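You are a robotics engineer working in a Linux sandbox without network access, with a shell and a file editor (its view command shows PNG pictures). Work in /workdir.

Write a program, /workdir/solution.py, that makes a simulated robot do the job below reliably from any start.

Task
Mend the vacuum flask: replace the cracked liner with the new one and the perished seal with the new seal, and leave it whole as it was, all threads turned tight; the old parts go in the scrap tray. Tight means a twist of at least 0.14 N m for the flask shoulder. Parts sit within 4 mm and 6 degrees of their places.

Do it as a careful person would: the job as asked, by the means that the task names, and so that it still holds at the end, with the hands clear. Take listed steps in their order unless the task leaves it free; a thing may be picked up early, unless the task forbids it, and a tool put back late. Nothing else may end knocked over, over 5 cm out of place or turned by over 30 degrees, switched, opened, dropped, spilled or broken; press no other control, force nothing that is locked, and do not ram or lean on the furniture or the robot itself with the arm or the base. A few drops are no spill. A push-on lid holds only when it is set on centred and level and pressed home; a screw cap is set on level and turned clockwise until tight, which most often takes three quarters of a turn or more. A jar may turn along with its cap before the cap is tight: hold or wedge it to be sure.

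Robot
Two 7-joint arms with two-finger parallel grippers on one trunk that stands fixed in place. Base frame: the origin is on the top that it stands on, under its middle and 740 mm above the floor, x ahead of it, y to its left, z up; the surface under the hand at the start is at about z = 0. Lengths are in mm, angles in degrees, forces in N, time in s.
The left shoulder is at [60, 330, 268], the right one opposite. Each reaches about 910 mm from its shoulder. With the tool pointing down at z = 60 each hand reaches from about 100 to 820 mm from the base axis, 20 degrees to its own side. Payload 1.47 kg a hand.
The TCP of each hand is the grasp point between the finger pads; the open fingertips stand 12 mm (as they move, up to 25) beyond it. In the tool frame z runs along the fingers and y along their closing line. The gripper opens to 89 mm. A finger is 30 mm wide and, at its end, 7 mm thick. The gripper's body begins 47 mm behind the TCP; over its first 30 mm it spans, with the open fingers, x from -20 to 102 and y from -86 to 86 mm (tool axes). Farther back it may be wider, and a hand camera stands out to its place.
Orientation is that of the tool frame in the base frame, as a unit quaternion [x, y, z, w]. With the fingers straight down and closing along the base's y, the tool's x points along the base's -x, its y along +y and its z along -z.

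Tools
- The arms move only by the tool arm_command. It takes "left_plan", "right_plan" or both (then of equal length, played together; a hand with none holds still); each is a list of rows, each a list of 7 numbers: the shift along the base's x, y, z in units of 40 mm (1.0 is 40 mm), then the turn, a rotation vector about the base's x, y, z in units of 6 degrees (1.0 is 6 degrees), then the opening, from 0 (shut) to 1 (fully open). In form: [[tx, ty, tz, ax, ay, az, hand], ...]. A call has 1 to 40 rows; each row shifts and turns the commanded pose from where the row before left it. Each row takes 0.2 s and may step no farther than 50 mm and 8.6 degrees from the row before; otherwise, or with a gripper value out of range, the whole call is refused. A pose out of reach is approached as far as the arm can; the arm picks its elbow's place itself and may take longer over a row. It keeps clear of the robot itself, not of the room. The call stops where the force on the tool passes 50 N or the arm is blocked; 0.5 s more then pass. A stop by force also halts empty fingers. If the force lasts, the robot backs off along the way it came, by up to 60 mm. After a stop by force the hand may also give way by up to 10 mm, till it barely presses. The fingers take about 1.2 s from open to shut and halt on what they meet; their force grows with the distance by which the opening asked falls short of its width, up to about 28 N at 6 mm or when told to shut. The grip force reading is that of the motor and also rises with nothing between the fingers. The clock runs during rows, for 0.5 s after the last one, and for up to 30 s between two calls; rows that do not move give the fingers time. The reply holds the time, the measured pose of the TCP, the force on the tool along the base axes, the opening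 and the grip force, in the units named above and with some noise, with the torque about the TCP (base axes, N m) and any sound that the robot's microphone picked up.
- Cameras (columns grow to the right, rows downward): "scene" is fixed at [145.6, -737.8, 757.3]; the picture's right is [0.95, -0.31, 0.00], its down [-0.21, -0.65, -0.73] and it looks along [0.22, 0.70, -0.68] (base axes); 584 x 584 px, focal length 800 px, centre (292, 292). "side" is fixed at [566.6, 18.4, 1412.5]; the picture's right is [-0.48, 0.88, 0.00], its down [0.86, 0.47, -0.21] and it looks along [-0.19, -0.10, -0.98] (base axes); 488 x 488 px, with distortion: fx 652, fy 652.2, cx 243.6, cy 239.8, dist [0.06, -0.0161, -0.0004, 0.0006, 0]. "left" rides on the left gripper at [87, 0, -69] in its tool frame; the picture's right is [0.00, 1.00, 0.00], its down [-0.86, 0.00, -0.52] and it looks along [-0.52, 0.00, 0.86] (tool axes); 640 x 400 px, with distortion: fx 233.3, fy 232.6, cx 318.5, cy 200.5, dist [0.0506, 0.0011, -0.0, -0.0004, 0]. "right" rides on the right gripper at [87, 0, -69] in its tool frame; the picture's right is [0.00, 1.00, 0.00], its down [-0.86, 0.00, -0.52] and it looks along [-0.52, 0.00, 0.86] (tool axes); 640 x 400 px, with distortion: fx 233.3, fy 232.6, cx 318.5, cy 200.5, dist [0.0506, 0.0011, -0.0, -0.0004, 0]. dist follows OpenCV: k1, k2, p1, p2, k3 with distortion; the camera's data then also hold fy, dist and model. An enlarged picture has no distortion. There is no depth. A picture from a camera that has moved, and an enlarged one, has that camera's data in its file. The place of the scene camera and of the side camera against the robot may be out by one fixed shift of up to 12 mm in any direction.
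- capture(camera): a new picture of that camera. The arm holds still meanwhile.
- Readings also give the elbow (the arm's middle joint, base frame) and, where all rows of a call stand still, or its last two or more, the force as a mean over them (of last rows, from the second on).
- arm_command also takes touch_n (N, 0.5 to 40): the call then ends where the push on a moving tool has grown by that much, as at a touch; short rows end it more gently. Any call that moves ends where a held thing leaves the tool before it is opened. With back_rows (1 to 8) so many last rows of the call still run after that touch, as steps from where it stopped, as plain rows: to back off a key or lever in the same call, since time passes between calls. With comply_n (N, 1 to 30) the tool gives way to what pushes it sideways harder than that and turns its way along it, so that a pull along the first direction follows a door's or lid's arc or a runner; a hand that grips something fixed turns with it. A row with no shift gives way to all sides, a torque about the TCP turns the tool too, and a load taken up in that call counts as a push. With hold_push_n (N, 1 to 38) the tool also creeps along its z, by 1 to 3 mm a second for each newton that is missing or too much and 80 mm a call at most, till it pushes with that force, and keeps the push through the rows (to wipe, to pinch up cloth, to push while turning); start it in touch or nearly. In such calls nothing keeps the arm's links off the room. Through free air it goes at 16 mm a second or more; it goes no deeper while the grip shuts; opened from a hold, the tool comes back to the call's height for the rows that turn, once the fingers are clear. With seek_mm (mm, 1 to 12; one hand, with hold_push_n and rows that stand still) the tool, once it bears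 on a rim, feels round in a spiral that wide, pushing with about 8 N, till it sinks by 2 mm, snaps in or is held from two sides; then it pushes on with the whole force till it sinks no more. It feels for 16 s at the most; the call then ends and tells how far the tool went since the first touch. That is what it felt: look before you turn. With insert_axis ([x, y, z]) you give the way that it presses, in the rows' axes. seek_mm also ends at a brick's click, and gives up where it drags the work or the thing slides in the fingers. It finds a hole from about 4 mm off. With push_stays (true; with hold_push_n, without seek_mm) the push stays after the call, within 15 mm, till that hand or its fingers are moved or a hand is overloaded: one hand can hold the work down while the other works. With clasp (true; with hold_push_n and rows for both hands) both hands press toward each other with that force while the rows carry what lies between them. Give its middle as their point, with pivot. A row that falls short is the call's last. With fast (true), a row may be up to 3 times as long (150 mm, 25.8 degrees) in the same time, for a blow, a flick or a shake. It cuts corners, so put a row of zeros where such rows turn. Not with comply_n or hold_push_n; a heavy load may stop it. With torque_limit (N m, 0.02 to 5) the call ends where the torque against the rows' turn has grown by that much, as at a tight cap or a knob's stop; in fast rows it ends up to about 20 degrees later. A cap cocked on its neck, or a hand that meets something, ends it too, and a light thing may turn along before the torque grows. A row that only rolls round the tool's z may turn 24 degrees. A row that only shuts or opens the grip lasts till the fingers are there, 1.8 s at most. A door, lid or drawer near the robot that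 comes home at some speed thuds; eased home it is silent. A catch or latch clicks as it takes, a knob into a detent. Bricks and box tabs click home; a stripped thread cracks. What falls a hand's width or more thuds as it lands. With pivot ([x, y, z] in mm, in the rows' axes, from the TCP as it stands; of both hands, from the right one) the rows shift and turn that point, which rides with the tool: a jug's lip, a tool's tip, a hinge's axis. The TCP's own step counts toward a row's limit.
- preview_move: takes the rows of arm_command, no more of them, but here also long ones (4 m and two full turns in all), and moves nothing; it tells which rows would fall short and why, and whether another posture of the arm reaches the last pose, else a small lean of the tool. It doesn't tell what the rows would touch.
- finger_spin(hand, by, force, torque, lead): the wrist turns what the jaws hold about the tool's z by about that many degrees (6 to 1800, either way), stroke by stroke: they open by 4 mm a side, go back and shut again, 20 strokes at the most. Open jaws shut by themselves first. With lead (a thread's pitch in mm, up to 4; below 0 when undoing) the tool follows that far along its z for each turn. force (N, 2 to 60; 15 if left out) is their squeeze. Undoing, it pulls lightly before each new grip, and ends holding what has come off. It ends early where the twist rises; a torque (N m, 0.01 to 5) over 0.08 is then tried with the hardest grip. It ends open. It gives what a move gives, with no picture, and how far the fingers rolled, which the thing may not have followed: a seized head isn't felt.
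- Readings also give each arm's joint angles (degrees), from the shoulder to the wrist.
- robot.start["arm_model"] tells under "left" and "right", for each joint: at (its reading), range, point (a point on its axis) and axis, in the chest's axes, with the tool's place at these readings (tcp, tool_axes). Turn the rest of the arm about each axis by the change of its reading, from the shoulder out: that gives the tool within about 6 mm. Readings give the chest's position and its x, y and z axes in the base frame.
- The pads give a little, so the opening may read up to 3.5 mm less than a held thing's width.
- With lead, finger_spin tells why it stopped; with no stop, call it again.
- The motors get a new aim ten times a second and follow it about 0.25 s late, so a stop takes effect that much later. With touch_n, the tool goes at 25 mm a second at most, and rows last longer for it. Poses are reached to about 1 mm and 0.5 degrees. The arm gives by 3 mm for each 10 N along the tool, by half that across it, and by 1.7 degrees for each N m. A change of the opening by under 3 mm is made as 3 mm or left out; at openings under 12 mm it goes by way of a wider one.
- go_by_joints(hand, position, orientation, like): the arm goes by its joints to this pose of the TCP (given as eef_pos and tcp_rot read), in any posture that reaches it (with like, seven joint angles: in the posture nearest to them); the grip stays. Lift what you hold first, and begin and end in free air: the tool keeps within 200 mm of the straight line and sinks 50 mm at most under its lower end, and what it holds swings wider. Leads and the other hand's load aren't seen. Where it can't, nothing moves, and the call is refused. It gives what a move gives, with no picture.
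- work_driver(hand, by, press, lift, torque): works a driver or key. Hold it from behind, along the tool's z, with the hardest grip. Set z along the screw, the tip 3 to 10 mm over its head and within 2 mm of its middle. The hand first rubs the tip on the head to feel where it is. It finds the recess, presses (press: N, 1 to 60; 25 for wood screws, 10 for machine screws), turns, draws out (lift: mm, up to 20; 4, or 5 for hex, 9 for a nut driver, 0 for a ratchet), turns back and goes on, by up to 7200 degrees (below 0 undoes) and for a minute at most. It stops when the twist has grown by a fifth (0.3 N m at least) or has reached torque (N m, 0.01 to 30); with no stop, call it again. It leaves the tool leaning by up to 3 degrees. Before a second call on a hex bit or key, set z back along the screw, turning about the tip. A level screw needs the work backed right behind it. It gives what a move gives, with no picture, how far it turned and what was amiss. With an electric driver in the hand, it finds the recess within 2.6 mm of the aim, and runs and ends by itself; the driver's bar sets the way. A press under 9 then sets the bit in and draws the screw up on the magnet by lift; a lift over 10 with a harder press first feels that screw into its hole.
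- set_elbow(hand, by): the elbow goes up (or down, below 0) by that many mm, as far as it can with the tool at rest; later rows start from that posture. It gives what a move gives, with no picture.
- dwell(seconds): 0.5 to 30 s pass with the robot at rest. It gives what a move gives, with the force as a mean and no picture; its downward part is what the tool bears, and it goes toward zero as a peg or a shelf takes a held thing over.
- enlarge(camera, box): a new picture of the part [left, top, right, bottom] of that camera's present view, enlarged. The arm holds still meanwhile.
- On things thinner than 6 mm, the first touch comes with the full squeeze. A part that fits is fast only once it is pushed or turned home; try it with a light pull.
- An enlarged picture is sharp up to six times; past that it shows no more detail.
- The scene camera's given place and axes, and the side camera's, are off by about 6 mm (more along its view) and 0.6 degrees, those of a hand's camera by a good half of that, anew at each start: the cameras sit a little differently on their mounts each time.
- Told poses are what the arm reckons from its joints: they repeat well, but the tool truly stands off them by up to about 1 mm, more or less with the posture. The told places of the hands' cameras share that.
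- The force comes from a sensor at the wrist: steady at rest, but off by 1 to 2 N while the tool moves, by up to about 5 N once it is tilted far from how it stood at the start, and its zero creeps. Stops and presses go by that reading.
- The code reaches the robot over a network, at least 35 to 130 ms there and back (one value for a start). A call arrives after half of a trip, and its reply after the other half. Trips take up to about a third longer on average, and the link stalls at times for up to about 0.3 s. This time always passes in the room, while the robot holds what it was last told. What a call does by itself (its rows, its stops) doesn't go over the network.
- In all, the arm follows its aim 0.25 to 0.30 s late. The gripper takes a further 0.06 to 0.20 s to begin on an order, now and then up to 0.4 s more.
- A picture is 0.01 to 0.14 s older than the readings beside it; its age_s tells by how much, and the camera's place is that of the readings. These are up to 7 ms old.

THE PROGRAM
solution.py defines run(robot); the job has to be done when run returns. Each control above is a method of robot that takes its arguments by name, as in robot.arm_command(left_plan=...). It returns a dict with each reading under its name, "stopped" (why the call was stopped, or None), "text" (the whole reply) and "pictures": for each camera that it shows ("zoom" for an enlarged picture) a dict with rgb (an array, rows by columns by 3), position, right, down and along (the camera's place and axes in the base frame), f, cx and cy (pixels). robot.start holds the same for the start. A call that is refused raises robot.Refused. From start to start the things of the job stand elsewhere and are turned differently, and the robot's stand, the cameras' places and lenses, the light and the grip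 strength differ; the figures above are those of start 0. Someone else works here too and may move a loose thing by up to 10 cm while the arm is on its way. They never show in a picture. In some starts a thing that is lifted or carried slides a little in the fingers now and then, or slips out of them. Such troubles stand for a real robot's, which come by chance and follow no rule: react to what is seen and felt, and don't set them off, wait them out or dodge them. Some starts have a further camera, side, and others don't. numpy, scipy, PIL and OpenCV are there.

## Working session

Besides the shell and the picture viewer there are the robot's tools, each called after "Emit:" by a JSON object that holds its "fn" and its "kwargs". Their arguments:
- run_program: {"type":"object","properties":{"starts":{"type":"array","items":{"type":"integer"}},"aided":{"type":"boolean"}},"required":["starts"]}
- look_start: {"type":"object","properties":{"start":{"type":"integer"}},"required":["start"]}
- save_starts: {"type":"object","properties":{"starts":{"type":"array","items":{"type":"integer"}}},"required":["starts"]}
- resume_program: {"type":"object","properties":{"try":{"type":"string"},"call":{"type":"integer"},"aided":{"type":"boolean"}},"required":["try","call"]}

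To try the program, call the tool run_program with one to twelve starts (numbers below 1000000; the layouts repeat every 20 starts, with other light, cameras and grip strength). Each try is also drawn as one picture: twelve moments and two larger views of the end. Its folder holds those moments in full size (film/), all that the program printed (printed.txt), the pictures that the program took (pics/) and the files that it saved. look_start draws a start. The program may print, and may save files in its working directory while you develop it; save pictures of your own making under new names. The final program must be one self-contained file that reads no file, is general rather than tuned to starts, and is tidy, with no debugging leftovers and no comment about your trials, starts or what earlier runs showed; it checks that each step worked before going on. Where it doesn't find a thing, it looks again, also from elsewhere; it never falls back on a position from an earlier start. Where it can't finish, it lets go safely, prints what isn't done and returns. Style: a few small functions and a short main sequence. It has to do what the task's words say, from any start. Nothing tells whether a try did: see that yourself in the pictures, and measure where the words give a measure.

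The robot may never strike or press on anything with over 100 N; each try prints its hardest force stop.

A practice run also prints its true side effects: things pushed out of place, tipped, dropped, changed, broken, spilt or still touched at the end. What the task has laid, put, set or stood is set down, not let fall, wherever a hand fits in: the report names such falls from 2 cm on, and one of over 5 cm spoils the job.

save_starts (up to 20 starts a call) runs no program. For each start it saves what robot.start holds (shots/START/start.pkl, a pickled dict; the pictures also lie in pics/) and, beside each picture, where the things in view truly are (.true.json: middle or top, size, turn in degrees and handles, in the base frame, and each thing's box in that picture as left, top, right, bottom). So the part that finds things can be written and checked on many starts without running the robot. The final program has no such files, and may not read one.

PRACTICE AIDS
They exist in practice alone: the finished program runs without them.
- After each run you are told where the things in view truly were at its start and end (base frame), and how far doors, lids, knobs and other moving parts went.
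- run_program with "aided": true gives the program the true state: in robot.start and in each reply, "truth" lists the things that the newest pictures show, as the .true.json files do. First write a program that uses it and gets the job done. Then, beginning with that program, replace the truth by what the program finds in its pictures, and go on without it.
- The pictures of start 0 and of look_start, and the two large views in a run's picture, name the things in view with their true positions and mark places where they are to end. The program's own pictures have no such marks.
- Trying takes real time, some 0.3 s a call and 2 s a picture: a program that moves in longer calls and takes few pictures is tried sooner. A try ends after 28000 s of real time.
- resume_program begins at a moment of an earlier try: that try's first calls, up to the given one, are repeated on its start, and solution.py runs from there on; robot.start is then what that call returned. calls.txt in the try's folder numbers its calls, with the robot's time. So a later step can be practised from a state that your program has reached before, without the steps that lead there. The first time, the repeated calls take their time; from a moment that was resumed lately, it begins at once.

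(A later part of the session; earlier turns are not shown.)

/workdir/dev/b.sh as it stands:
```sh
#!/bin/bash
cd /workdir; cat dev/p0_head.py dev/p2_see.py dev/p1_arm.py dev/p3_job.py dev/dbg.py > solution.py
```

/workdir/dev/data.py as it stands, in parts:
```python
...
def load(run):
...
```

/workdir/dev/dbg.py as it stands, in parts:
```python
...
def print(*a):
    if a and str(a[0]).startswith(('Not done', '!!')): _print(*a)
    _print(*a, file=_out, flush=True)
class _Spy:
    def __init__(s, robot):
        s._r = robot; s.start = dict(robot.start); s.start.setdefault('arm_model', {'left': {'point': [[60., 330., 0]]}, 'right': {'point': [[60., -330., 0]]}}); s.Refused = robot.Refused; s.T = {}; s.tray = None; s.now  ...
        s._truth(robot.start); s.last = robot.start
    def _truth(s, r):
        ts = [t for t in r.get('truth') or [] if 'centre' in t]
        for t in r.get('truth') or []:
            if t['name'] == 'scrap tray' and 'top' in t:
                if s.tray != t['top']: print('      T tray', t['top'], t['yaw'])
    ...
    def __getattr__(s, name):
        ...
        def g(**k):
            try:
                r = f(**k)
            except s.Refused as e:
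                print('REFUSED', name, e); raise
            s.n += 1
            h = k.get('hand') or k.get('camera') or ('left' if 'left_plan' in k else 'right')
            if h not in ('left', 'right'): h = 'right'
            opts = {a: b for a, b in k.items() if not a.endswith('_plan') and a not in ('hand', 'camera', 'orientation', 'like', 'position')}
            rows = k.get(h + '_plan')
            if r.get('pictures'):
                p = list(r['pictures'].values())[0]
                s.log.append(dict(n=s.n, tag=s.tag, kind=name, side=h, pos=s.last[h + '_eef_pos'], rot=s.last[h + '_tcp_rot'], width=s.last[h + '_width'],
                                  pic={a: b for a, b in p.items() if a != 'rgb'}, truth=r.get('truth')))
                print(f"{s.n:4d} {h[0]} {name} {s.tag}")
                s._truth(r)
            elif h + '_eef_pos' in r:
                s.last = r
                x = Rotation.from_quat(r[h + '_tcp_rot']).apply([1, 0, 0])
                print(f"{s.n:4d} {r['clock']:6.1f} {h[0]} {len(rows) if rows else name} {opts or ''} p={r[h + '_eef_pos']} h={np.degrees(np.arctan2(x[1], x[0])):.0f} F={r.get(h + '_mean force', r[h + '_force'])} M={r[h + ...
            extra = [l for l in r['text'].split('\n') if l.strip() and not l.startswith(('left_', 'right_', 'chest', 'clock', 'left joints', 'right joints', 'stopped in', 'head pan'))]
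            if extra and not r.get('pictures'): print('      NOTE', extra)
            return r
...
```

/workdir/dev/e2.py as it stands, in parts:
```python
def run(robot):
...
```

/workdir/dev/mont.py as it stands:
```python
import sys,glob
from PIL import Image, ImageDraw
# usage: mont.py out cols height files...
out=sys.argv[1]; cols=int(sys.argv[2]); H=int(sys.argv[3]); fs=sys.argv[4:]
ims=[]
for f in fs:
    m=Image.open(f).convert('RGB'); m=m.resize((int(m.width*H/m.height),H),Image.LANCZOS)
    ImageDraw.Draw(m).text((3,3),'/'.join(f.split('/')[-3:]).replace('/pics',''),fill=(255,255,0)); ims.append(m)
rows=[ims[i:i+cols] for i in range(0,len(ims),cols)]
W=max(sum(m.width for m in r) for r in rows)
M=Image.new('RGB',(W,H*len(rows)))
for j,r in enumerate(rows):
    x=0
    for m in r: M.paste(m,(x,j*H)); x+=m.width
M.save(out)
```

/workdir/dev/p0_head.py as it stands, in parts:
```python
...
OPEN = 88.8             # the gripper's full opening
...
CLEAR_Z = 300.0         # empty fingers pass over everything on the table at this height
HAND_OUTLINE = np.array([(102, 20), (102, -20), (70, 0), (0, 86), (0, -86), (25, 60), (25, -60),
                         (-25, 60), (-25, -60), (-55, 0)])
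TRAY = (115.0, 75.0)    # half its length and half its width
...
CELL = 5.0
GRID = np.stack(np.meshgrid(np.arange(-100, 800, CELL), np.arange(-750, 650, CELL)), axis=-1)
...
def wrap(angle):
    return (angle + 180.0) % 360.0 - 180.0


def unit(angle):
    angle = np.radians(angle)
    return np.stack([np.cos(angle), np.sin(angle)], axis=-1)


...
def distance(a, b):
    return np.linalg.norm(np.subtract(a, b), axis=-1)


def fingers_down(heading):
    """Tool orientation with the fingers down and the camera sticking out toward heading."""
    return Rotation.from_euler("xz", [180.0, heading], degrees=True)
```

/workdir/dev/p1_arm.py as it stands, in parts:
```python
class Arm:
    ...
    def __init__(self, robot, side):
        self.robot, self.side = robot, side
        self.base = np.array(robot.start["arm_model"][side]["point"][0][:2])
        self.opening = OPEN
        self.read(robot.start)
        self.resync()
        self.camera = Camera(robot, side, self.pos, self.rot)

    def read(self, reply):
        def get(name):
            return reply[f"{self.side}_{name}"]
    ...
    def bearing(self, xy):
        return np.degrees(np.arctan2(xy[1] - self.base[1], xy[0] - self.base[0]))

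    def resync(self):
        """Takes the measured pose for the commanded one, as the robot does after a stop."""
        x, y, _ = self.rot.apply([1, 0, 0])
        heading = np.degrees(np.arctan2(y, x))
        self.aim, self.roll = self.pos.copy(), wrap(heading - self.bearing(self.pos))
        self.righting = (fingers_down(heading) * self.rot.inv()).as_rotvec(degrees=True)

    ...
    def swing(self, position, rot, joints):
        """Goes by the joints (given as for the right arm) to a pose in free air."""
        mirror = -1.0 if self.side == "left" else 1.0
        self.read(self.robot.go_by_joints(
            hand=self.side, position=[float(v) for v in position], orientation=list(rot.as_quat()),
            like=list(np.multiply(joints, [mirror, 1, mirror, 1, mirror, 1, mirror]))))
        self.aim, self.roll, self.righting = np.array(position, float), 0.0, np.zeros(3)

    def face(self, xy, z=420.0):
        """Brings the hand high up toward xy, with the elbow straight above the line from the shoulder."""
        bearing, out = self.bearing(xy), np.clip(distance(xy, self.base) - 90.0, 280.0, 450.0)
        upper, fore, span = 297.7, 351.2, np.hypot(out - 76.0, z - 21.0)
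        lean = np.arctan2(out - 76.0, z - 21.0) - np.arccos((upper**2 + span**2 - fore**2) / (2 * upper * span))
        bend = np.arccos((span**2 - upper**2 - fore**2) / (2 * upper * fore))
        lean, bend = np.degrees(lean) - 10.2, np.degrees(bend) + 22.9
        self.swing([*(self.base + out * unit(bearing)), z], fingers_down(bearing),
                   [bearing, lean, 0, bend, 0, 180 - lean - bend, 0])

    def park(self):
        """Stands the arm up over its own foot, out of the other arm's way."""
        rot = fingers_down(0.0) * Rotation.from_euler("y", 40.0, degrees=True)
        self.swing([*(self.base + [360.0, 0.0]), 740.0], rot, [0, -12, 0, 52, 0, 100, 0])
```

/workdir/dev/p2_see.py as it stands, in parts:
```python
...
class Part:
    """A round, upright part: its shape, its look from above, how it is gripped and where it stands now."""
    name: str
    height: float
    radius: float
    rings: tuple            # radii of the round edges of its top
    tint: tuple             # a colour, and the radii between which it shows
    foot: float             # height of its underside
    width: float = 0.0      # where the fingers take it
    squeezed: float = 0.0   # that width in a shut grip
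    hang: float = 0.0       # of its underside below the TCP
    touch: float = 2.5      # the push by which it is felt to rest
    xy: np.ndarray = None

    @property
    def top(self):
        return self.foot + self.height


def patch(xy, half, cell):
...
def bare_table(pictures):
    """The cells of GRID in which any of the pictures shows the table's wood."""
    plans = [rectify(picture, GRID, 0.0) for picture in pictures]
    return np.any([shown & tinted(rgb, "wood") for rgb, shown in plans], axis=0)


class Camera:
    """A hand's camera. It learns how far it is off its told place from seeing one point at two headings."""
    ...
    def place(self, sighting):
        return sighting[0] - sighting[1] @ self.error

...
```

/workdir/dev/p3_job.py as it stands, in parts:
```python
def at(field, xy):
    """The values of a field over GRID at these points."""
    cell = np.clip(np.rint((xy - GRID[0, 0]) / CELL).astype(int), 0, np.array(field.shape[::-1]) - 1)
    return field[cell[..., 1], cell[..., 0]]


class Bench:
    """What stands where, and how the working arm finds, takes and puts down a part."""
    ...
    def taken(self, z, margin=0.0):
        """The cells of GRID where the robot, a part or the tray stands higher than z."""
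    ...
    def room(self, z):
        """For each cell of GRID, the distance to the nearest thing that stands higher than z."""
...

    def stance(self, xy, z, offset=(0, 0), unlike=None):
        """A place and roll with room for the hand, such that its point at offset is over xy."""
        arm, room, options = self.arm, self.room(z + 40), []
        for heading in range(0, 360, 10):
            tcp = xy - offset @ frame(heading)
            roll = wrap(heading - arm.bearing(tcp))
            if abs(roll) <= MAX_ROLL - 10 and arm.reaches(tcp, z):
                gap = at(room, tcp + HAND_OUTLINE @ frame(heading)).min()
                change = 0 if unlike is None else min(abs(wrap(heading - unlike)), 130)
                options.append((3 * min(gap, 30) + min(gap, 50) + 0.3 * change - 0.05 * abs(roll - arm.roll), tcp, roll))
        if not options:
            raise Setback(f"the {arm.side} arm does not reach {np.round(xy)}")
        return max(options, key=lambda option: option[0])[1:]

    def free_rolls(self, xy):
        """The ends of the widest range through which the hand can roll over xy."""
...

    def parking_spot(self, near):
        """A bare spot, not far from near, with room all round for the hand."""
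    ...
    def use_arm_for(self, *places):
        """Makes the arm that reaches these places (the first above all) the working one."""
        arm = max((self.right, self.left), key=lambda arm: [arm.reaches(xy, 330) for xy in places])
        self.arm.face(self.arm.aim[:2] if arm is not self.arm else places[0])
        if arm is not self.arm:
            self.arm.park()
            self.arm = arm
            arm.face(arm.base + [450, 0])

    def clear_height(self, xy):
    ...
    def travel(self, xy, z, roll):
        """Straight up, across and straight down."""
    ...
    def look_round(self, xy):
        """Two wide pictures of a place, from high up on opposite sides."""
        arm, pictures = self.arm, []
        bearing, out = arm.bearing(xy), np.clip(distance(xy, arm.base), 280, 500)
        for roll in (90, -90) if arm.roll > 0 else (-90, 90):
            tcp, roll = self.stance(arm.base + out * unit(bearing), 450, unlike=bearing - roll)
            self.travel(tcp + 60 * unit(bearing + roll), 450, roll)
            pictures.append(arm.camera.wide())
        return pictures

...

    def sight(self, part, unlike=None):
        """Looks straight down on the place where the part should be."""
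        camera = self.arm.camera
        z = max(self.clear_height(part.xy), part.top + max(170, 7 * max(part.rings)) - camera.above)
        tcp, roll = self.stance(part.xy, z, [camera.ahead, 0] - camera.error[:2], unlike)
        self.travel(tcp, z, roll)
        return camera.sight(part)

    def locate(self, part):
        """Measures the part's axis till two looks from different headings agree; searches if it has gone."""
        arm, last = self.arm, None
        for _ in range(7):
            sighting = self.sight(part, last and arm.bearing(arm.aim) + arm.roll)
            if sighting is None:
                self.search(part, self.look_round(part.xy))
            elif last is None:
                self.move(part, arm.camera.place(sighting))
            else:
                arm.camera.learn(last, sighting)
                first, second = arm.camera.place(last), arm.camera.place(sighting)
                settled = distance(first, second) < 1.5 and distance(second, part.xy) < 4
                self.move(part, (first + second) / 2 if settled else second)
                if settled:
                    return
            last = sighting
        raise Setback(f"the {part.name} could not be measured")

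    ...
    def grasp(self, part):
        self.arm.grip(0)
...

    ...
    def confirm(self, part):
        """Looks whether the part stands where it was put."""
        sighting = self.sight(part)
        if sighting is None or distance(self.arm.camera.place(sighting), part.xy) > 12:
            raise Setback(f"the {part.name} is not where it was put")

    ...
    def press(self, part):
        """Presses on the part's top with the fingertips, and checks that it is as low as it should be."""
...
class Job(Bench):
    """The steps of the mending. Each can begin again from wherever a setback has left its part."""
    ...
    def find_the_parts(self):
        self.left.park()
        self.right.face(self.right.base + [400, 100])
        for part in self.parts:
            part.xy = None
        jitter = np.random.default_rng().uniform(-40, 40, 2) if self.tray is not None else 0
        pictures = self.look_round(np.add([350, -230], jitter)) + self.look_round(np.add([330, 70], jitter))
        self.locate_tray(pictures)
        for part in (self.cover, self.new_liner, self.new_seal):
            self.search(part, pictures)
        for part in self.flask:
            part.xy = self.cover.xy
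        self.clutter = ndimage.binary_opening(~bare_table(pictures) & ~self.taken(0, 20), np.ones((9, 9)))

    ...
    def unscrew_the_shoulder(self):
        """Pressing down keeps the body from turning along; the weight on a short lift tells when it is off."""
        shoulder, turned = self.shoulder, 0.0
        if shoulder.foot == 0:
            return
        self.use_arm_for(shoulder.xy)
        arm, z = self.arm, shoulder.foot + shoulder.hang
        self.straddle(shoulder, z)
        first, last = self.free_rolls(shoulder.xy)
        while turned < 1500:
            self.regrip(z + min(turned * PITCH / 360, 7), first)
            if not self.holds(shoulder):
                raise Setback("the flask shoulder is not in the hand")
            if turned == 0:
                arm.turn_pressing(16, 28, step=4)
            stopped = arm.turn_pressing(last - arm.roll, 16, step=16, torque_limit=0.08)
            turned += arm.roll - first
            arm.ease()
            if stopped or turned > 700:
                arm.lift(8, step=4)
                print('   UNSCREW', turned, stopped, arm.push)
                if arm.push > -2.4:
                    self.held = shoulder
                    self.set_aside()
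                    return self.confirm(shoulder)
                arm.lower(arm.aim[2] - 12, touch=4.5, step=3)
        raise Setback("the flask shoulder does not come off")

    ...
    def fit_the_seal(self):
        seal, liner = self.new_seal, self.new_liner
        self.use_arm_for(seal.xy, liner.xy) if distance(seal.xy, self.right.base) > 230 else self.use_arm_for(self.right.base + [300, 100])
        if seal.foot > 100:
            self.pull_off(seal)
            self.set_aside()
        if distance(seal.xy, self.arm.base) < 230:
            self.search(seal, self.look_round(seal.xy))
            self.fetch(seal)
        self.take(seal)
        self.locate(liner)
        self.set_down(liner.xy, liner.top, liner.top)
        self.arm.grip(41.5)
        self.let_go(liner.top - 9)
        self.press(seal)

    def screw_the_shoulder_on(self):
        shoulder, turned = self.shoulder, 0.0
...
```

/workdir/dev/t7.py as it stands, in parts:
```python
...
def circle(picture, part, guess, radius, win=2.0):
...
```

```bash
cd /workdir; python3 - <<'E'
import numpy as np
out,z=np.hypot(280,130),420
upper, fore, span = 297.7, 351.2, np.hypot(out - 76.0, z - 21.0)
lean = np.arctan2(out - 76.0, z - 21.0) - np.arccos((upper**2 + span**2 - fore**2) / (2 * upper * span))
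bend = np.arccos((span**2 - upper**2 - fore**2) / (2 * upper * fore))
lean, bend = np.degrees(lean) - 10.2, np.degrees(bend) + 22.9
print(np.degrees(np.arctan2(130,280)),lean,bend,180-lean-bend)
p='/workdir/dev/p1_arm.py'; s=open(p).read()
a=s.index('    def face'); b=s.index('    def park')
s=s[:a]+'''    def swing_home(self):
        """Brings the hand to its home with the elbow straight above the line from the shoulder."""
        self.swing([*self.home, HOME_Z], fingers_down(self.bearing(self.home)), [25, -29, 0, 112, 0, 97, 0])

'''+s[b:]
s=s.replace("        self.opening = OPEN\n","        self.home = self.base + [280.0, -130.0 * np.sign(self.base[1])]\n        self.opening = OPEN\n")
s=s.replace("    def resync(self):",'''    @property
    def heading(self):
        return self.bearing(self.aim) + self.roll

    def resync(self):''')
open(p,'w').write(s)
p='/workdir/dev/p0_head.py'; s=open(p).read()
s=s.replace("HAND_OUTLINE =","HOME_Z = 430.0          # the arms change their posture and take wide pictures at this height\nHAND_OUTLINE ="); open(p,'w').write(s)
p='/workdir/dev/p3_job.py'; s=open(p).read()
def rep(a,b):
    global s
    assert s.count(a)==1,a
    s=s.replace(a,b)
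rep('offset=(0, 0), unlike=None):\n        """A place and roll with room for the hand, such that its point at offset is over xy."""','offset=(0, 0), toward=None):\n        """A place and roll with room for the hand and its point at offset over xy, heading toward if it can."""')
rep('''                change = 0 if unlike is None else min(abs(wrap(heading - unlike)), 130)
                options.append((3 * min(gap, 30) + min(gap, 50) + 0.3 * change - 0.05 * abs(roll - arm.roll), tcp, roll))
''','''                turn = abs(roll if toward is None else wrap(heading - toward))
                options.append((3 * min(gap, 30) + min(gap, 50) - 0.1 * turn, tcp, roll))
''')
rep('''        self.arm.face(self.arm.aim[:2] if arm is not self.arm else places[0])
        if arm is not self.arm:
            self.arm.park()
            self.arm = arm
            arm.face(arm.base + [450, 0])
''','''        self.travel(self.arm.home, HOME_Z, 0)
        if arm is not self.arm:
            self.arm.park()
            self.arm = arm
        arm.swing_home()
''')
rep('''        for roll in (90, -90) if arm.roll > 0 else (-90, 90):
            tcp, roll = self.stance(arm.base + out * unit(bearing), 450, unlike=bearing - roll)
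            self.travel(tcp + 60 * unit(bearing + roll), 450, roll)
''','''        for roll in (90, -90) if arm.roll > 0 else (-90, 90):
            tcp, roll = self.stance(arm.base + out * unit(bearing), HOME_Z, (-60, 0), bearing + roll)
            self.travel(tcp, HOME_Z, roll)
''')
rep("def sight(self, part, unlike=None):","def sight(self, part, toward):")
rep("camera.error[:2], unlike)","camera.error[:2], toward)")
rep("self.sight(part, last and arm.bearing(arm.aim) + arm.roll)","self.sight(part, arm.heading + 180 if last else arm.bearing(part.xy) + 80 * np.sign(arm.roll + 1))")
rep("sighting = self.sight(part)\n","sighting = self.sight(part, self.arm.heading)\n")
rep("self.right.face(self.right.base + [400, 100])","self.right.swing_home()")
rep("        self.use_arm_for(seal.xy, liner.xy) if distance(seal.xy, self.right.base) > 230 else self.use_arm_for(self.right.base + [300, 100])\n","        self.use_arm_for(seal.xy, liner.xy)\n")
rep("        self.press(seal)\n","        self.press(seal)\n        self.confirm(seal)\n")
rep("        first, last = self.free_rolls(shoulder.xy)\n        while","        empty, (first, last) = arm.push, self.free_rolls(shoulder.xy)\n        while")
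rep('''                if arm.push > -2.4:
                    self.held = shoulder
''','''                if arm.push > empty - 2.4:
                    self.grasp(shoulder)
''')
rep("print('   UNSCREW', turned, stopped, arm.push)","print('   UNSCREW', turned, stopped, arm.push - empty)")
open(p,'w').write(s)
p='/workdir/dev/dbg.py'; s=open(p).read()
rep("s.log.append(dict(n=s.n, tag=s.tag,","s.tag = _where()\n                s.log.append(dict(n=s.n, tag=s.tag,")
rep("class _Spy:",'''import sys as _sys
def _where():
    f = _sys._getframe(2); names = []; part = ''
    while f:
        if f.f_code.co_name in ('locate', 'confirm', 'straddle', 'look_round', 'find_the_parts', 'scrap', 'fetch'): names.append(f.f_code.co_name)
        if not part and 'part' in f.f_locals and hasattr(f.f_locals['part'], 'name'): part = f.f_locals['part'].name
        f = f.f_back
    return (names[0] if names else '') + ':' + part
_peak = peak; _last = [None]; _spy = [None]
def peak(score, grid):
    r = _peak(score, grid); _last[0] = r
    who = _sys._getframe(1).f_code.co_name
    if who in ('sight', 'straddle', 'search', 'parking_spot'): print('   PEAK', who, r[0], round(float(r[1]), 2))
    return r
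def _true(part):
    t = _spy[0].T.get(part.name)
    if t is None: return None
    return np.array(t['centre'][:2]) - (25.3 * unit(t['yaw']) if part.name == 'flask body' else 0)
if 'Bench' in globals():
    _locate = Bench.locate; _ft = find_tray
    def locate_(self, part):
        _locate(self, part); t = _true(part)
        print('   LOCATED', part.name, np.round(part.xy, 2).tolist(), 'err', None if t is None else part.xy - t, 'cam', np.round(self.arm.camera.error, 2).tolist())
    Bench.locate = locate_
    _sight = Camera.sight
    def sight_(self, part):
        r = _sight(self, part)
        if r: print('   SIGHT', part.name, np.round(self.place(r), 2).tolist())
        return r
    Camera.sight = sight_
    def find_tray(p):
        r = _ft(p); print('   TRAY', r, round(float(_last[0][1]), 2), _spy[0].tray); return r
class _Spy:''')
rep("        s._truth(robot.start); s.last = robot.start\n","""        s._truth(robot.start); s.last = robot.start; _spy[0] = s
        s.start['pictures'] = dict(s.start.get('pictures') or {})
        for h in ('left', 'right'):
            if h not in s.start['pictures'] and h + '_tcp_rot' in s.start:
                R = Rotation.from_quat(s.start[h + '_tcp_rot'])
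                s.start['pictures'][h] = dict(position=s.start[h + '_eef_pos'] + R.apply([87, 0, -69]), down=R.apply([-.8554, 0, -.5179]), along=R.apply([-.5179, 0, .8554]), f=233.3, cx=318.5, cy=200.5)
""")
open(p,'w').write(s)
E
dev/b.sh; python3 -c "import solution"; rm -f log.txt
cat > dev/t8.py <<'E'
import sys,time; sys.path.insert(0,'dev'); from data import *
exec(''.join(open(f'dev/{n}.py').read() for n in('p0_head','p2_see','p1_arm','p3_job')))
class R: pass
ims=[]
for s in (0,1,2,5,6,9,11,13):
    r=R(); r.start=pickle.load(open(f'shots/{s}/start.pkl','rb')); job=Job(r)
    L=load(f'runs/032_start{s}'); pics=[pic(l) for l in L if l['tag']=='survey']
    job.left.park=job.right.swing_home=lambda:None
    it=iter([pics[:2],pics[2:]]); job.look_round=lambda xy:next(it)
    t0=time.time(); job.find_the_parts()
    im=np.dstack([job.clutter*200,job.taken(0)*200,bare_table(pics)*120]).astype(np.uint8)
    for p in (job.cover,job.shoulder):
        p.xy=job.parking_spot(job.body.xy); p.foot=0; c=((p.xy-GRID[0,0])/CELL).astype(int); cv2.circle(im,tuple(map(int,c)),int(p.radius/CELL),(255,255,255),-1)
        print(s,p.xy,at(job.room(0),p.xy),job.tray,job.tray_angle,round(time.time()-t0,1))
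    ims.append(cv2.resize(im.transpose(1,0,2)[::-1,::-1],None,fx=1.5,fy=1.5,interpolation=0))
cv2.imwrite('v/m.png',np.vstack([np.hstack(ims[:4]),np.hstack(ims[4:])])[...,::-1])
E
python3 dev/t8.py
```

```text
24.904768808095184 -29.44037489237941 112.5200039308115 96.9203709615679
0 [175. -60.] 0.0 [385. 155.] -5.0 0.7
0 [ 595. -260.] 0.0 [385. 155.] -5.0 0.7
1 [ 450. -145.] 0.0 [385. 250.] -5.0 0.7
1 [ 330. -415.] 0.0 [385. 250.] -5.0 0.7
2 [305. -90.] 0.0 [290. 250.] -5.0 0.7
2 [ 490. -185.] 0.0 [290. 250.] -5.0 0.7
5 [290.  65.] 0.0 [290. 245.] -5.0 0.6
5 [ 455. -210.] 0.0 [290. 245.] -5.0 0.7
6 [185. -60.] 0.0 [335. 355.] -5.0 0.7
6 [440.  15.] 0.0 [335. 355.] -5.0 0.7
9 [245.  90.] 0.0 [385. 355.] 5.0 0.7
9 [270. -50.] 0.0 [385. 355.] 5.0 0.7
11 [255. -65.] 0.0 [390. 150.] 5.0 0.7
11 [ 590. -215.] 0.0 [390. 150.] 5.0 0.7
13 [ 350. -205.] 0.0 [385. 300.] -5.0 0.7
13 [455.   0.] 0.0 [385. 300.] -5.0 0.7
```

View /workdir/v/m.png

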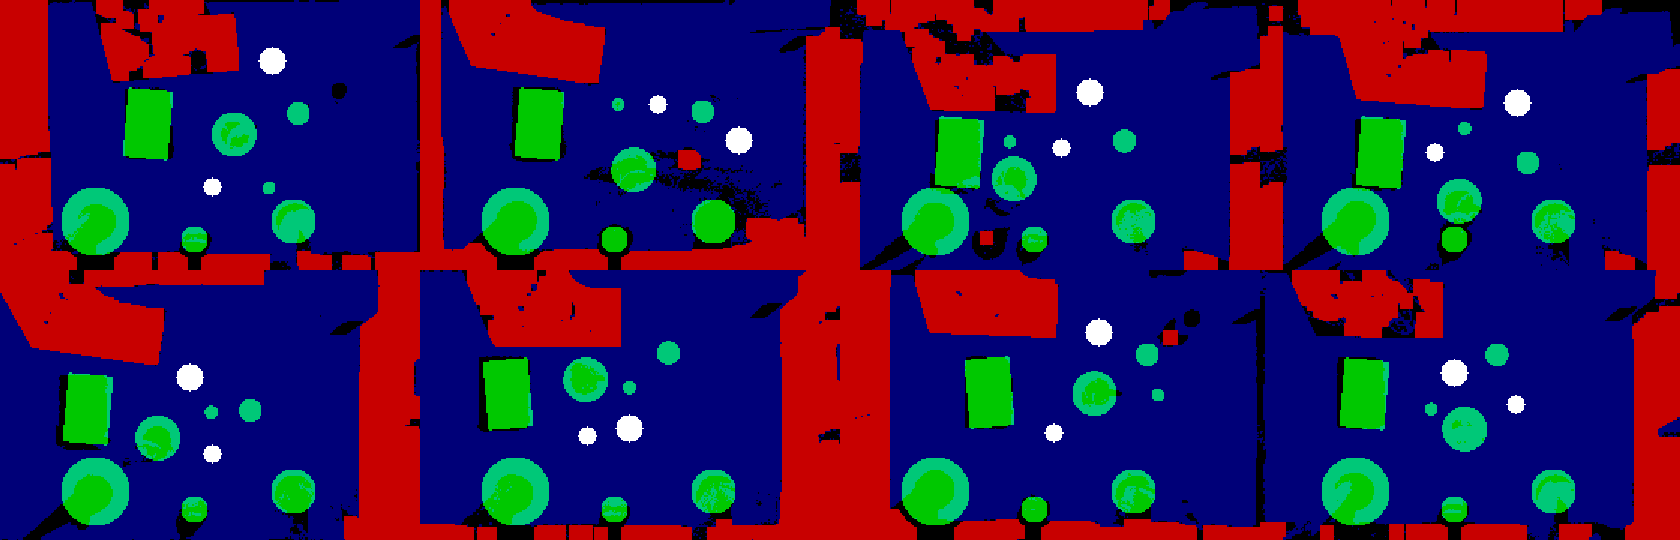

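Emit:
{"fn": "run_program", "kwargs": {"starts": [0,1,2,3,4,5,7,9,10,11], "aided": true}}

```text
start 0: the program ran to its end; ended at 557 s after 322 calls; force stops 0; side effects: none; picture: runs/033_start0/film.png
truly, at the start (base frame, mm): flask body middle [357.0, -154.0, 68.0], turned -68.0 degrees; new liner middle [419.0, -347.0, 96.0], turned -122.0 degrees; new seal middle [169.0, -246.0, 6.0], turned 30.0 degrees; flask cover middle [348.0, -131.0, 207.0], turned -68.0 degrees; flask shoulder middle [348.0, -131.0, 166.0], turned -68.0 degrees; scrap tray top [383.0, 150.0, 4.0], turned 90.0 degrees; scrap tray middle [383.0, 150.0, 18.0], turned -90.0 degrees; flask leaflet middle [637.0, 69.0, 133.0], turned -84.0 degrees; liner carton middle [419.0, -347.0, 25.0], turned -122.0 degrees
truly, at the end (base frame, mm): flask body middle [368.0, -149.0, 68.0], turned -50.0 degrees; new liner middle [419.0, -347.0, 96.0], turned -122.0 degrees; new seal middle [169.0, -246.0, 6.0], turned 30.0 degrees; pouring ring middle [601.0, -260.0, 88.0], turned 151.0 degrees; cork stopper middle [602.0, -259.0, 84.0], turned 150.0 degrees; flask cover middle [205.0, -10.0, 36.0], turned -18.0 degrees; flask shoulder middle [601.0, -260.0, 43.0], turned 151.0 degrees; cracked liner middle [353.0, -131.0, 103.0], turned -50.0 degrees; perished seal middle [427.0, 152.0, 10.0], turned -26.0 degrees; scrap tray top [383.0, 150.0, 4.0], turned 90.0 degrees; liner carton middle [419.0, -347.0, 25.0], turned -122.0 degrees; flask leaflet middle [637.0, 69.0, 133.0], turned -84.0 degrees
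!! setback scrap_the_liner the cracked liner could not be measured
!! setback scrap_the_liner the cracked liner could not be measured
!! setback scrap_the_liner the right hand was held up on its way (None)
!! setback scrap_the_liner the cracked liner could not be measured
!! setback scrap_the_liner the cracked liner could not be measured
!! setback scrap_the_liner the cracked liner could not be measured
Not done: scrap the liner, fit the liner, fit the seal, screw the shoulder on, put the cover on. Reason: the cracked liner could not be measured.

start 1: the program ran to its end; ended at 537 s after 258 calls; force stops 2, the hardest at 57 N; side effects: none; picture: runs/033_start1/film.png
truly, at the start (base frame, mm): flask body middle [233.0, -90.0, 68.0], turned -86.0 degrees; new liner middle [427.0, -298.0, 96.0], turned -123.0 degrees; new seal middle [451.0, -11.0, 6.0], turned 118.0 degrees; flask cover middle [231.0, -65.0, 207.0], turned -86.0 degrees; flask shoulder middle [231.0, -65.0, 166.0], turned -86.0 degrees; scrap tray top [383.0, 250.0, 4.0], turned 90.0 degrees; liner carton middle [427.0, -298.0, 25.0], turned -123.0 degrees
truly, at the end (base frame, mm): flask body middle [249.0, -82.0, 68.0], turned -56.0 degrees; new liner middle [427.0, -298.0, 96.0], turned -123.0 degrees; new seal middle [451.0, -11.0, 6.0], turned 118.0 degrees; pouring ring middle [590.0, -150.0, 88.0], turned 166.0 degrees; cork stopper middle [590.0, -151.0, 84.0], turned 166.0 degrees; flask cover middle [449.0, -145.0, 36.0], turned -116.0 degrees; flask shoulder middle [589.0, -151.0, 43.0], turned 166.0 degrees; cracked liner middle [234.0, -61.0, 103.0], turned -56.0 degrees; perished seal middle [256.0, 124.0, 6.0], turned -55.0 degrees; scrap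 tray top [383.0, 250.0, 4.0], turned 90.0 degrees; scrap tray middle [383.0, 250.0, 18.0], turned -90.0 degrees
!! setback scrap_the_seal the left arm does not reach [  55. -680.]
!! setback scrap_the_seal the scrap tray was not found
!! setback scrap_the_seal the right arm does not reach [ 734. -557.]
!! setback scrap_the_seal the right arm does not reach [302. 543.]
!! setback scrap_the_seal the left hand was held up on its way (stopped in row 19 (left hand): the force on the tool passed its limit at 57 N (the readings are from after the stop); the commanded pose is now the measured one)
!! setback scrap_the_seal the left hand was held up on its way (stopped in row 19 (left hand): the force on the tool passed its limit at 53 N (the readings are from after the stop); the commanded pose is now the measured one)
Not done: scrap the seal, scrap the liner, fit the liner, fit the seal, screw the shoulder on, put the cover on. Reason: the left hand was held up on its way (stopped in row 19 (left hand): the force on the tool passed its limit at 53 N (the readings are from after the stop); the commanded pose is now the measured one).

start 2: the program ran to its end; ended at 474 s after 252 calls; force stops 0; side effects: none; picture: runs/033_start2/film.png
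truly, at the start (base frame, mm): flask body middle [181.0, 50.0, 68.0], turned -130.0 degrees; new liner middle [327.0, -299.0, 96.0], turned -99.0 degrees; new seal middle [323.0, 84.0, 6.0], turned 155.0 degrees; flask cover middle [198.0, 70.0, 207.0], turned -130.0 degrees; flask shoulder middle [198.0, 70.0, 166.0], turned -130.0 degrees; scrap tray top [283.0, 250.0, 4.0], turned 90.0 degrees; scrap tray middle [283.0, 250.0, 18.0], turned -90.0 degrees
truly, at the end (base frame, mm): flask body middle [202.0, 46.0, 68.0], turned -104.0 degrees; new liner middle [327.0, -299.0, 96.0], turned -99.0 degrees; new seal middle [323.0, 84.0, 6.0], turned 155.0 degrees; pouring ring middle [489.0, -184.0, 88.0], turned 49.0 degrees; cork stopper middle [489.0, -184.0, 84.0], turned 49.0 degrees; flask cover middle [311.0, -84.0, 36.0], turned -130.0 degrees; flask shoulder middle [489.0, -184.0, 43.0], turned 49.0 degrees; cracked liner middle [208.0, 69.0, 103.0], turned -104.0 degrees; perished seal middle [329.0, 245.0, 10.0], turned -174.0 degrees; scrap tray top [283.0, 250.0, 4.0], turned 90.0 degrees; flask leaflet middle [518.0, 139.0, 133.0], turned -91.0 degrees; scrap tray middle [283.0, 250.0, 18.0], turned -90.0 degrees
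!! setback scrap_the_seal the perished seal is not in the hand
!! setback scrap_the_seal the perished seal is not in the hand
!! setback scrap_the_liner the cracked liner is not in the hand
!! setback scrap_the_liner the cracked liner is not in the hand
!! setback scrap_the_liner the cracked liner is not in the hand
!! setback scrap_the_liner the cracked liner is not in the hand
!! setback scrap_the_liner the cracked liner is not in the hand
!! setback scrap_the_liner the cracked liner is not in the hand
Not done: scrap the liner, fit the liner, fit the seal, screw the shoulder on, put the cover on. Reason: the cracked liner is not in the hand.

start 3: the program ran to its end; ended at 279 s after 150 calls; force stops 12, the hardest at 73 N; side effects: old liner is still touched; picture: runs/033_start3/film.png
truly, at the start (base frame, mm): flask body middle [324.0, -156.0, 68.0], turned -90.0 degrees; new liner middle [389.0, -311.0, 96.0], turned -119.0 degrees; new seal middle [534.0, -229.0, 6.0], turned 177.0 degrees; flask cover middle [324.0, -131.0, 207.0], turned -90.0 degrees; flask shoulder middle [324.0, -131.0, 166.0], turned -90.0 degrees; scrap tray top [383.0, 150.0, 4.0], turned 90.0 degrees; liner carton middle [389.0, -311.0, 25.0], turned -119.0 degrees; flask leaflet middle [630.0, 102.0, 133.0], turned -94.0 degrees; scrap tray middle [383.0, 150.0, 18.0], turned -90.0 degrees
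truly, at the end (base frame, mm): flask body middle [333.0, -154.0, 68.0], turned -72.0 degrees; new liner middle [389.0, -311.0, 96.0], turned -119.0 degrees; new seal middle [534.0, -229.0, 6.0], turned 177.0 degrees; pouring ring middle [319.0, -446.0, 88.0], turned 173.0 degrees; cork stopper middle [318.0, -445.0, 84.0], turned 172.0 degrees; flask cover middle [185.0, 0.0, 36.0], turned -51.0 degrees; flask shoulder middle [319.0, -446.0, 43.0], turned 173.0 degrees; cracked liner middle [708.0, -511.0, 230.0], turned -101.0 degrees; perished seal middle [429.0, 155.0, 10.0], turned 28.0 degrees; scrap tray top [383.0, 150.0, 4.0], turned 90.0 degrees; spares carton middle [683.0, -580.0, 60.0], turned -86.0 degrees
up on its way (stopped in row 3 (right hand): the force on the tool passed its limit at 61 N (the readings are from after the stop); the commanded pose is now the measured one)
!! setback scrap_the_liner the right hand was held up on its way (stopped in row 2 (right hand): the force on the tool passed its limit at 64 N (the readings are from after the stop); the commanded pose is now the measured one)
!! setback scrap_the_liner the right hand was held up on its way (stopped in row 2 (right hand): the force on the tool passed its limit at 61 N (the readings are from after the stop); the commanded pose is now the measured one)
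!! setback scrap_the_liner the right hand was held up on its way (stopped in row 2 (right hand): the force on the tool passed its limit at 59 N (the readings are from after the stop); the commanded pose is now the measured one)
Not done: scrap the liner, fit the liner, fit the seal, screw the shoulder on, put the cover on. Reason: the right hand was held up on its way (stopped in row 2 (right hand): the force on the tool passed its limit at 59 N (the readings are from after the stop); the commanded pose is now the measured one).
!! setback free_hand the right hand was held up on its way (stopped in row 2 (right hand): the force on the tool passed its limit at 60 N (the readings are from after the stop); the commanded pose is now the measured one)
!! setback free_hand the right hand was held up on its way (stopped in row 2 (right hand): the force on the tool passed its limit at 56 N (the readings are from after the stop); the commanded pose is now the measured one)
!! setback free_hand the right hand was held up on its way (stopped in row 2 (right hand): the force on the tool passed its limit at 73 N (the readings are from after the stop); the commanded pose is now the measured one)
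!! setback free_hand the right hand was held up on its way (stopped in row 3 (right hand): the force on the tool passed its limit at 67 N (the readings are from after the stop); the commanded pose is now the measured one)
!! setback free_hand the right hand was held up on its way (stopped in row 3 (right hand): the force on the tool passed its limit at 70 N (the readings are from after the stop); the commanded pose is now the measured one)
!! setback free_hand the right hand was held up on its way (stopped in row 2 (right hand): the force on the tool passed its limit at 58 N (the readings are from after the stop); the commanded pose is now the measured one)

start 4: the program ran to its end; ended at 277 s after 150 calls; force stops 0; side effects: none; picture: runs/033_start4/film.png
truly, at the start (base frame, mm): flask body middle [282.0, 94.0, 68.0], turned -149.0 degrees; new liner middle [475.0, -156.0, 96.0], turned -82.0 degrees; new seal middle [188.0, -211.0, 6.0], turned -66.0 degrees; flask cover middle [304.0, 108.0, 207.0], turned -149.0 degrees; flask shoulder middle [304.0, 108.0, 166.0], turned -149.0 degrees; scrap tray top [333.0, 300.0, 4.0], turned 90.0 degrees; scrap tray middle [333.0, 300.0, 18.0], turned -90.0 degrees; flask leaflet middle [587.0, 203.0, 133.0], turned -93.0 degrees; liner carton middle [475.0, -156.0, 25.0], turned -82.0 degrees
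truly, at the end (base frame, mm): flask body middle [288.0, 91.0, 68.0], turned -133.0 degrees; new liner middle [475.0, -156.0, 96.0], turned -82.0 degrees; new seal middle [188.0, -211.0, 6.0], turned -66.0 degrees; pouring ring middle [170.0, -29.0, 88.0], turned -179.0 degrees; cork stopper middle [170.0, -30.0, 84.0], turned -180.0 degrees; flask cover middle [306.0, -78.0, 36.0], turned -169.0 degrees; flask shoulder middle [170.0, -29.0, 43.0], turned -179.0 degrees; cracked liner middle [305.0, 110.0, 103.0], turned -133.0 degrees; perished seal middle [305.0, 110.0, 192.0], turned -133.0 degrees; scrap tray top [333.0, 300.0, 4.0], turned 90.0 degrees; scrap tray middle [333.0, 300.0, 18.0], turned -90.0 degrees; flask leaflet middle [587.0, 203.0, 133.0], turned -93.0 degrees; liner carton middle [475.0, -156.0, 25.0], turned -82.0 degrees
!! setback scrap_the_seal the perished seal has been moved
!! setback scrap_the_seal the perished seal has been moved
!! setback scrap_the_seal the perished seal has been moved
!! setback scrap_the_seal the perished seal has been moved
!! setback scrap_the_seal the perished seal has been moved
!! setback scrap_the_seal the perished seal has been moved
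Not done: scrap the seal, scrap the liner, fit the liner, fit the seal, screw the shoulder on, put the cover on. Reason: the perished seal has been moved.

start 5: the program ran to its end; ended at 326 s after 178 calls; force stops 0; side effects: none; picture: runs/033_start5/film.png
truly, at the start (base frame, mm): flask body middle [118.0, -40.0, 68.0], turned -96.0 degrees; new liner middle [255.0, -245.0, 96.0], turned -117.0 degrees; new seal middle [370.0, -31.0, 6.0], turned -67.0 degrees; flask cover middle [121.0, -15.0, 207.0], turned -96.0 degrees; flask shoulder middle [121.0, -15.0, 166.0], turned -96.0 degrees; scrap tray top [283.0, 250.0, 4.0], turned 90.0 degrees; scrap tray middle [283.0, 250.0, 18.0], turned -90.0 degrees; flask leaflet middle [543.0, 111.0, 133.0], turned -95.0 degrees
truly, at the end (base frame, mm): flask body middle [120.0, -42.0, 68.0], turned -90.0 degrees; new liner middle [255.0, -245.0, 96.0], turned -117.0 degrees; new seal middle [370.0, -31.0, 6.0], turned -67.0 degrees; pouring ring middle [455.0, -211.0, 88.0], turned -96.0 degrees; cork stopper middle [454.0, -211.0, 84.0], turned -96.0 degrees; flask cover middle [285.0, 61.0, 36.0], turned -56.0 degrees; flask shoulder middle [455.0, -210.0, 43.0], turned -95.0 degrees; cracked liner middle [119.0, -18.0, 103.0], turned -86.0 degrees; perished seal middle [124.0, -12.0, 193.0], turned -67.0 degrees; scrap tray top [283.0, 250.0, 4.0], turned 90.0 degrees; liner carton middle [255.0, -245.0, 25.0], turned -117.0 degrees; scrap tray middle [283.0, 250.0, 18.0], turned -90.0 degrees
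!! setback scrap_the_seal the perished seal is not in the hand
!! setback scrap_the_seal the perished seal is not in the hand
!! setback scrap_the_seal the perished seal is not in the hand
!! setback scrap_the_seal the perished seal has been moved
!! setback scrap_the_seal the perished seal has been moved
!! setback scrap_the_seal the perished seal has been moved
Not done: scrap the seal, scrap the liner, fit the liner, fit the seal, screw the shoulder on, put the cover on. Reason: the perished seal has been moved.

start 7: the program ran to its end; ended at 575 s after 289 calls; force stops 0; side effects: none; picture: runs/033_start7/film.png
truly, at the start (base frame, mm): flask body middle [258.0, -64.0, 68.0], turned -69.0 degrees; new liner middle [497.0, -381.0, 96.0], turned -103.0 degrees; new seal middle [424.0, -229.0, 6.0], turned 75.0 degrees; flask cover middle [249.0, -40.0, 207.0], turned -69.0 degrees; flask shoulder middle [249.0, -40.0, 166.0], turned -69.0 degrees; scrap tray top [383.0, 150.0, 4.0], turned 90.0 degrees; scrap tray middle [383.0, 150.0, 18.0], turned -90.0 degrees; flask leaflet middle [634.0, -16.0, 133.0], turned -83.0 degrees
truly, at the end (base frame, mm): flask body middle [263.0, -49.0, 68.0], turned -39.0 degrees; new liner middle [245.0, -35.0, 103.0], turned -36.0 degrees; new seal middle [217.0, -15.0, 155.0], turned 92.0 degrees; pouring ring middle [340.0, -341.0, 88.0], turned -164.0 degrees; cork stopper middle [339.0, -341.0, 84.0], turned -164.0 degrees; flask cover middle [431.0, -93.0, 36.0], turned -178.0 degrees; flask shoulder middle [340.0, -341.0, 43.0], turned -164.0 degrees; cracked liner middle [341.0, 164.0, 97.0], turned -46.0 degrees; perished seal middle [430.0, 159.0, 10.0], turned 39.0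 degrees; scrap tray top [383.0, 150.0, 4.0], turned 90.0 degrees
!! setback fit_the_seal the new seal is not home
!! setback fit_the_seal the new seal is not in the hand
!! setback fit_the_seal the new seal could not be measured
!! setback fit_the_seal the new seal is not in the hand
!! setback fit_the_seal the new seal was not found
!! setback fit_the_seal the new seal was not found
Not done: fit the seal, screw the shoulder on, put the cover on. Reason: the new seal was not found.

start 9: the program ran to its end; ended at 563 s after 297 calls; force stops 0; side effects: none; picture: runs/033_start9/film.png
truly, at the start (base frame, mm): flask body middle [431.0, 71.0, 68.0], turned -90.0 degrees; new liner middle [518.0, -179.0, 96.0], turned -114.0 degrees; new seal middle [406.0, -49.0, 6.0], turned 46.0 degrees; flask cover middle [431.0, 96.0, 207.0], turned -90.0 degrees; flask shoulder middle [431.0, 96.0, 166.0], turned -90.0 degrees; scrap tray top [383.0, 350.0, 4.0], turned 90.0 degrees; liner carton middle [518.0, -179.0, 25.0], turned -114.0 degrees
truly, at the end (base frame, mm): flask body middle [437.0, 73.0, 68.0], turned -82.0 degrees; new liner middle [518.0, -179.0, 96.0], turned -114.0 degrees; new seal middle [406.0, -49.0, 6.0], turned 46.0 degrees; pouring ring middle [275.0, -50.0, 88.0], turned -132.0 degrees; cork stopper middle [274.0, -51.0, 84.0], turned -133.0 degrees; flask cover middle [246.0, 92.0, 36.0], turned -160.0 degrees; flask shoulder middle [275.0, -50.0, 43.0], turned -132.0 degrees; cracked liner middle [350.0, 536.0, 93.0], turned 78.0 degrees; perished seal middle [342.0, 347.0, 10.0], turned 118.0 degrees; scrap tray top [383.0, 350.0, 4.0], turned 90.0 degrees; scrap tray middle [383.0, 350.0, 18.0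], turned -90.0 degrees
!! setback scrap_the_liner the scrap tray was not found
!! setback scrap_the_liner the scrap tray was not found
!! setback scrap_the_liner the scrap tray was not found
!! setback scrap_the_liner the scrap tray was not found
!! setback scrap_the_liner the scrap tray was not found
!! setback scrap_the_liner the scrap tray was not found
Not done: scrap the liner, fit the liner, fit the seal, screw the shoulder on, put the cover on. Reason: the scrap tray was not found.

start 10: the program ran to its end; ended at 422 s after 219 calls; force stops 0; side effects: none; picture: runs/033_start10/film.png
truly, at the start (base frame, mm): flask body middle [315.0, 77.0, 68.0], turned -48.0 degrees; new liner middle [474.0, -163.0, 96.0], turned -120.0 degrees; new seal middle [476.0, 110.0, 6.0], turned -42.0 degrees; flask cover middle [298.0, 96.0, 207.0], turned -48.0 degrees; flask shoulder middle [298.0, 96.0, 166.0], turned -48.0 degrees; scrap tray top [383.0, 350.0, 4.0], turned 90.0 degrees; scrap tray middle [383.0, 350.0, 18.0], turned -90.0 degrees; liner carton middle [474.0, -163.0, 25.0], turned -120.0 degrees; flask leaflet middle [635.0, 298.0, 133.0], turned -85.0 degrees
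truly, at the end (base frame, mm): flask body middle [324.0, 87.0, 68.0], turned -29.0 degrees; new liner middle [474.0, -163.0, 96.0], turned -120.0 degrees; new seal middle [476.0, 110.0, 6.0], turned -42.0 degrees; pouring ring middle [166.0, -41.0, 88.0], turned -79.0 degrees; cork stopper middle [164.0, -42.0, 84.0], turned -89.0 degrees; flask cover middle [301.0, -90.0, 36.0], turned -68.0 degrees; flask shoulder middle [165.0, -41.0, 43.0], turned -79.0 degrees; cracked liner middle [439.0, -20.0, 93.0], turned -27.0 degrees; perished seal middle [426.0, 352.0, 10.0], turned 15.0 degrees; scrap tray top [383.0, 350.0, 4.0], turned 90.0 degrees; liner carton middle [474.0, -163.0, 25.0], turned -120.0 degrees; flask leaflet middle [635.0, 298.0, 133.0], turned -85.0 degrees
!! setback scrap_the_seal the perished seal is not in the hand
!! setback scrap_the_liner the scrap tray was not found
!! setback scrap_the_liner the cracked liner has been moved
!! setback scrap_the_liner the cracked liner has been moved
!! setback scrap_the_liner the cracked liner has been moved
!! setback scrap_the_liner the cracked liner has been moved
!! setback scrap_the_liner the cracked liner has been moved
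Not done: scrap the liner, fit the liner, fit the seal, screw the shoulder on, put the cover on. Reason: the cracked liner has been moved.

start 11: the program ran to its end; ended at 548 s after 293 calls; force stops 0; side effects: none; picture: runs/033_start11/film.png
truly, at the start (base frame, mm): flask body middle [386.0, -223.0, 68.0], turned -94.0 degrees; new liner middle [519.0, -374.0, 96.0], turned -52.0 degrees; new seal middle [393.0, -413.0, 6.0], turned -67.0 degrees; flask cover middle [387.0, -198.0, 207.0], turned -94.0 degrees; flask shoulder middle [387.0, -198.0, 166.0], turned -94.0 degrees; scrap tray top [383.0, 150.0, 4.0], turned 90.0 degrees; scrap tray middle [383.0, 150.0, 18.0], turned -90.0 degrees; liner carton middle [519.0, -374.0, 25.0], turned -52.0 degrees
truly, at the end (base frame, mm): flask body middle [390.0, -222.0, 68.0], turned -89.0 degrees; new liner middle [388.0, -197.0, 103.0], turned -35.0 degrees; new seal middle [389.0, -197.0, 192.0], turned -52.0 degrees; flask cover middle [389.0, -197.0, 207.0], turned -94.0 degrees; flask shoulder middle [389.0, -197.0, 166.0], turned -51.0 degrees; cracked liner middle [341.0, 164.0, 97.0], turned -37.0 degrees; scrap tray top [383.0, 150.0, 4.0], turned 90.0 degrees; liner carton middle [519.0, -374.0, 25.0], turned -52.0 degrees
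```

```bash
cd /workdir; cat > dev/k.sh <<'E'
#!/bin/bash
# key lines of a run
grep -h "STEP\|LOCATED\|PEAK\|TRAY\|PRESS\|SCREW\|TIGHT\|PULL\|!!\|Not done\|SIGHT\|REFUSED" runs/$1/log.txt | grep -v "${2:-zzzz}" | cut -c1-${W:-150}
E
chmod +x dev/k.sh; dev/k.sh 033_start11 "SIGHT\|PEAK sight"
```

```text
STEP find_the_parts
   TRAY (array([390., 150.]), 175) 0.75 [383.0, 150.0, 4.0]
   PEAK search [ 388. -200.] 0.7
   PEAK search [ 506. -366.] 0.48
   PEAK search [ 382. -410.] 0.9
STEP take_the_cover_off
   LOCATED flask cover [386.52, -198.68] err [-0.5 -0.7] cam [4.48, 3.49, 0.0, 0.0]
   PEAK straddle [ 386.5 -197.7] 0.65
   PEAK parking_spot [ 225. -100.] 156.07
STEP unscrew_the_shoulder
   LOCATED flask shoulder [386.59, -198.8] err [-0.4 -0.8] cam [4.37, 3.53, 0.7, -0.3]
   PEAK straddle [ 394.6 -196.8] 0.35
   UNSCREW 741.5955209643591 stopped in row 19 (right hand): the torque grew by the amount asked; the commanded pose is now the measured one -0.890000
   PEAK parking_spot [ 580. -215.] 155.59
STEP scrap_the_seal
   LOCATED perished seal [388.71, -198.04] err [-0.3 -0. ] cam [4.39, 3.59, 0.57, -0.64]
   PEAK straddle [ 386.7 -198. ] 0.76
   PULL [ 388.1 -199.1  209.6] 41.5 0.7 -1.5
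   PULL [ 387.7 -198.6  221.9] 41.5 0.9 -0.51
   TRAY (array([385., 155.]), 5) 0.83 [383.0, 150.0, 4.0]
STEP scrap_the_liner
   LOCATED cracked liner [388.94, -198.92] err [-1.1 -0.9] cam [4.42, 3.57, 0.42, -0.54]
   PEAK straddle [ 387.9 -197.9] 0.74
   TRAY (array([385., 160.]), 175) 0.51 [383.0, 150.0, 4.0]
STEP fit_the_liner
   LOCATED new liner [519.13, -374.85] err [ 0.1 -0.8] cam [4.4, 3.52, 0.47, -0.45]
   PEAK straddle [ 518.1 -373.8] 0.68
   LOCATED flask body [388.37, -197.96] err [-0.5 -0.5] cam [4.46, 3.61, 0.83, 0.05]
STEP fit_the_seal
   LOCATED new seal [392.82, -413.38] err [-0.2 -0.4] cam [4.46, 3.63, 0.87, 0.27]
   PEAK straddle [ 391.8 -413.4] 0.79
   LOCATED new liner [386.57, -198.32] err [-0.4 -0.3] cam [4.47, 3.66, 0.86, 0.25]
   PRESS new seal 0.9 0.1
STEP screw_the_shoulder_on
   LOCATED flask shoulder [578.9, -215.66] err [-0.1 -0.7] cam [4.47, 3.65, 0.87, 0.24]
   PEAK straddle [ 585.9 -212.7] 0.3
   LOCATED new seal [386.43, -198.48] err [-0.6 -0.5] cam [4.48, 3.7, 0.87, 0.19]
   SCREW 260.0 [ 390.  -196.1  200.9] 0.02 None
   SCREW 520.0 [ 388.7 -196.3  197.8] 0.02 None
   SCREW 715.4292554157905 [ 388.5 -197.3  195.3] 0.01 stopped in row 22 (right hand): the torque grew by the amount asked; the commanded pose is now 
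   TIGHT -67.42925541579054 0.1 28.29
   TIGHT -69.42925541579054 0.12 28.2
   TIGHT -71.42925541579054 0.16 26.93
   TIGHT -73.42925541579054 0.12 28.71
   TIGHT -75.42925541579054 0.17 28.55
   TIGHT -77.42925541579054 0.17 28.51
   TIGHT -79.42925541579054 0.18 28.63
   TIGHT -81.42925541579054 0.22 28.69
   TIGHT -83.42925541579054 0.25 27.67
   PRESS flask shoulder 1.3 0.6
STEP put_the_cover_on
   LOCATED flask cover [225.58, -99.2] err [-0.4 -0.2] cam [4.47, 3.69, 0.86, 0.18]
   PEAK straddle [225.6 -99.2] 0.7
   LOCATED flask shoulder [387.56, -196.85] err [-1.4  0.2] cam [4.46, 3.71, 0.87, 0.16]
   PRESS flask cover 1.0 0.4
```

```bash
cd /workdir; python3 - <<'E'
import sys; sys.path.insert(0,'dev'); from data import *
import subprocess
fs=[]
for s,tags in ((0,['locate:cracked liner']),(2,['locate:cracked liner']),(4,['straddle:perished seal']),(5,['straddle:perished seal']),(10,['straddle:cracked liner'])):
    L=load(f'runs/033_start{s}')
    f=[l['file'] for l in L if l['tag'] in tags]
    fs+=f[:2]+f[-2:]
subprocess.run(['python3','dev/mont.py','v/m.png','4','240']+fs)
E
```

```text
(no output)
```

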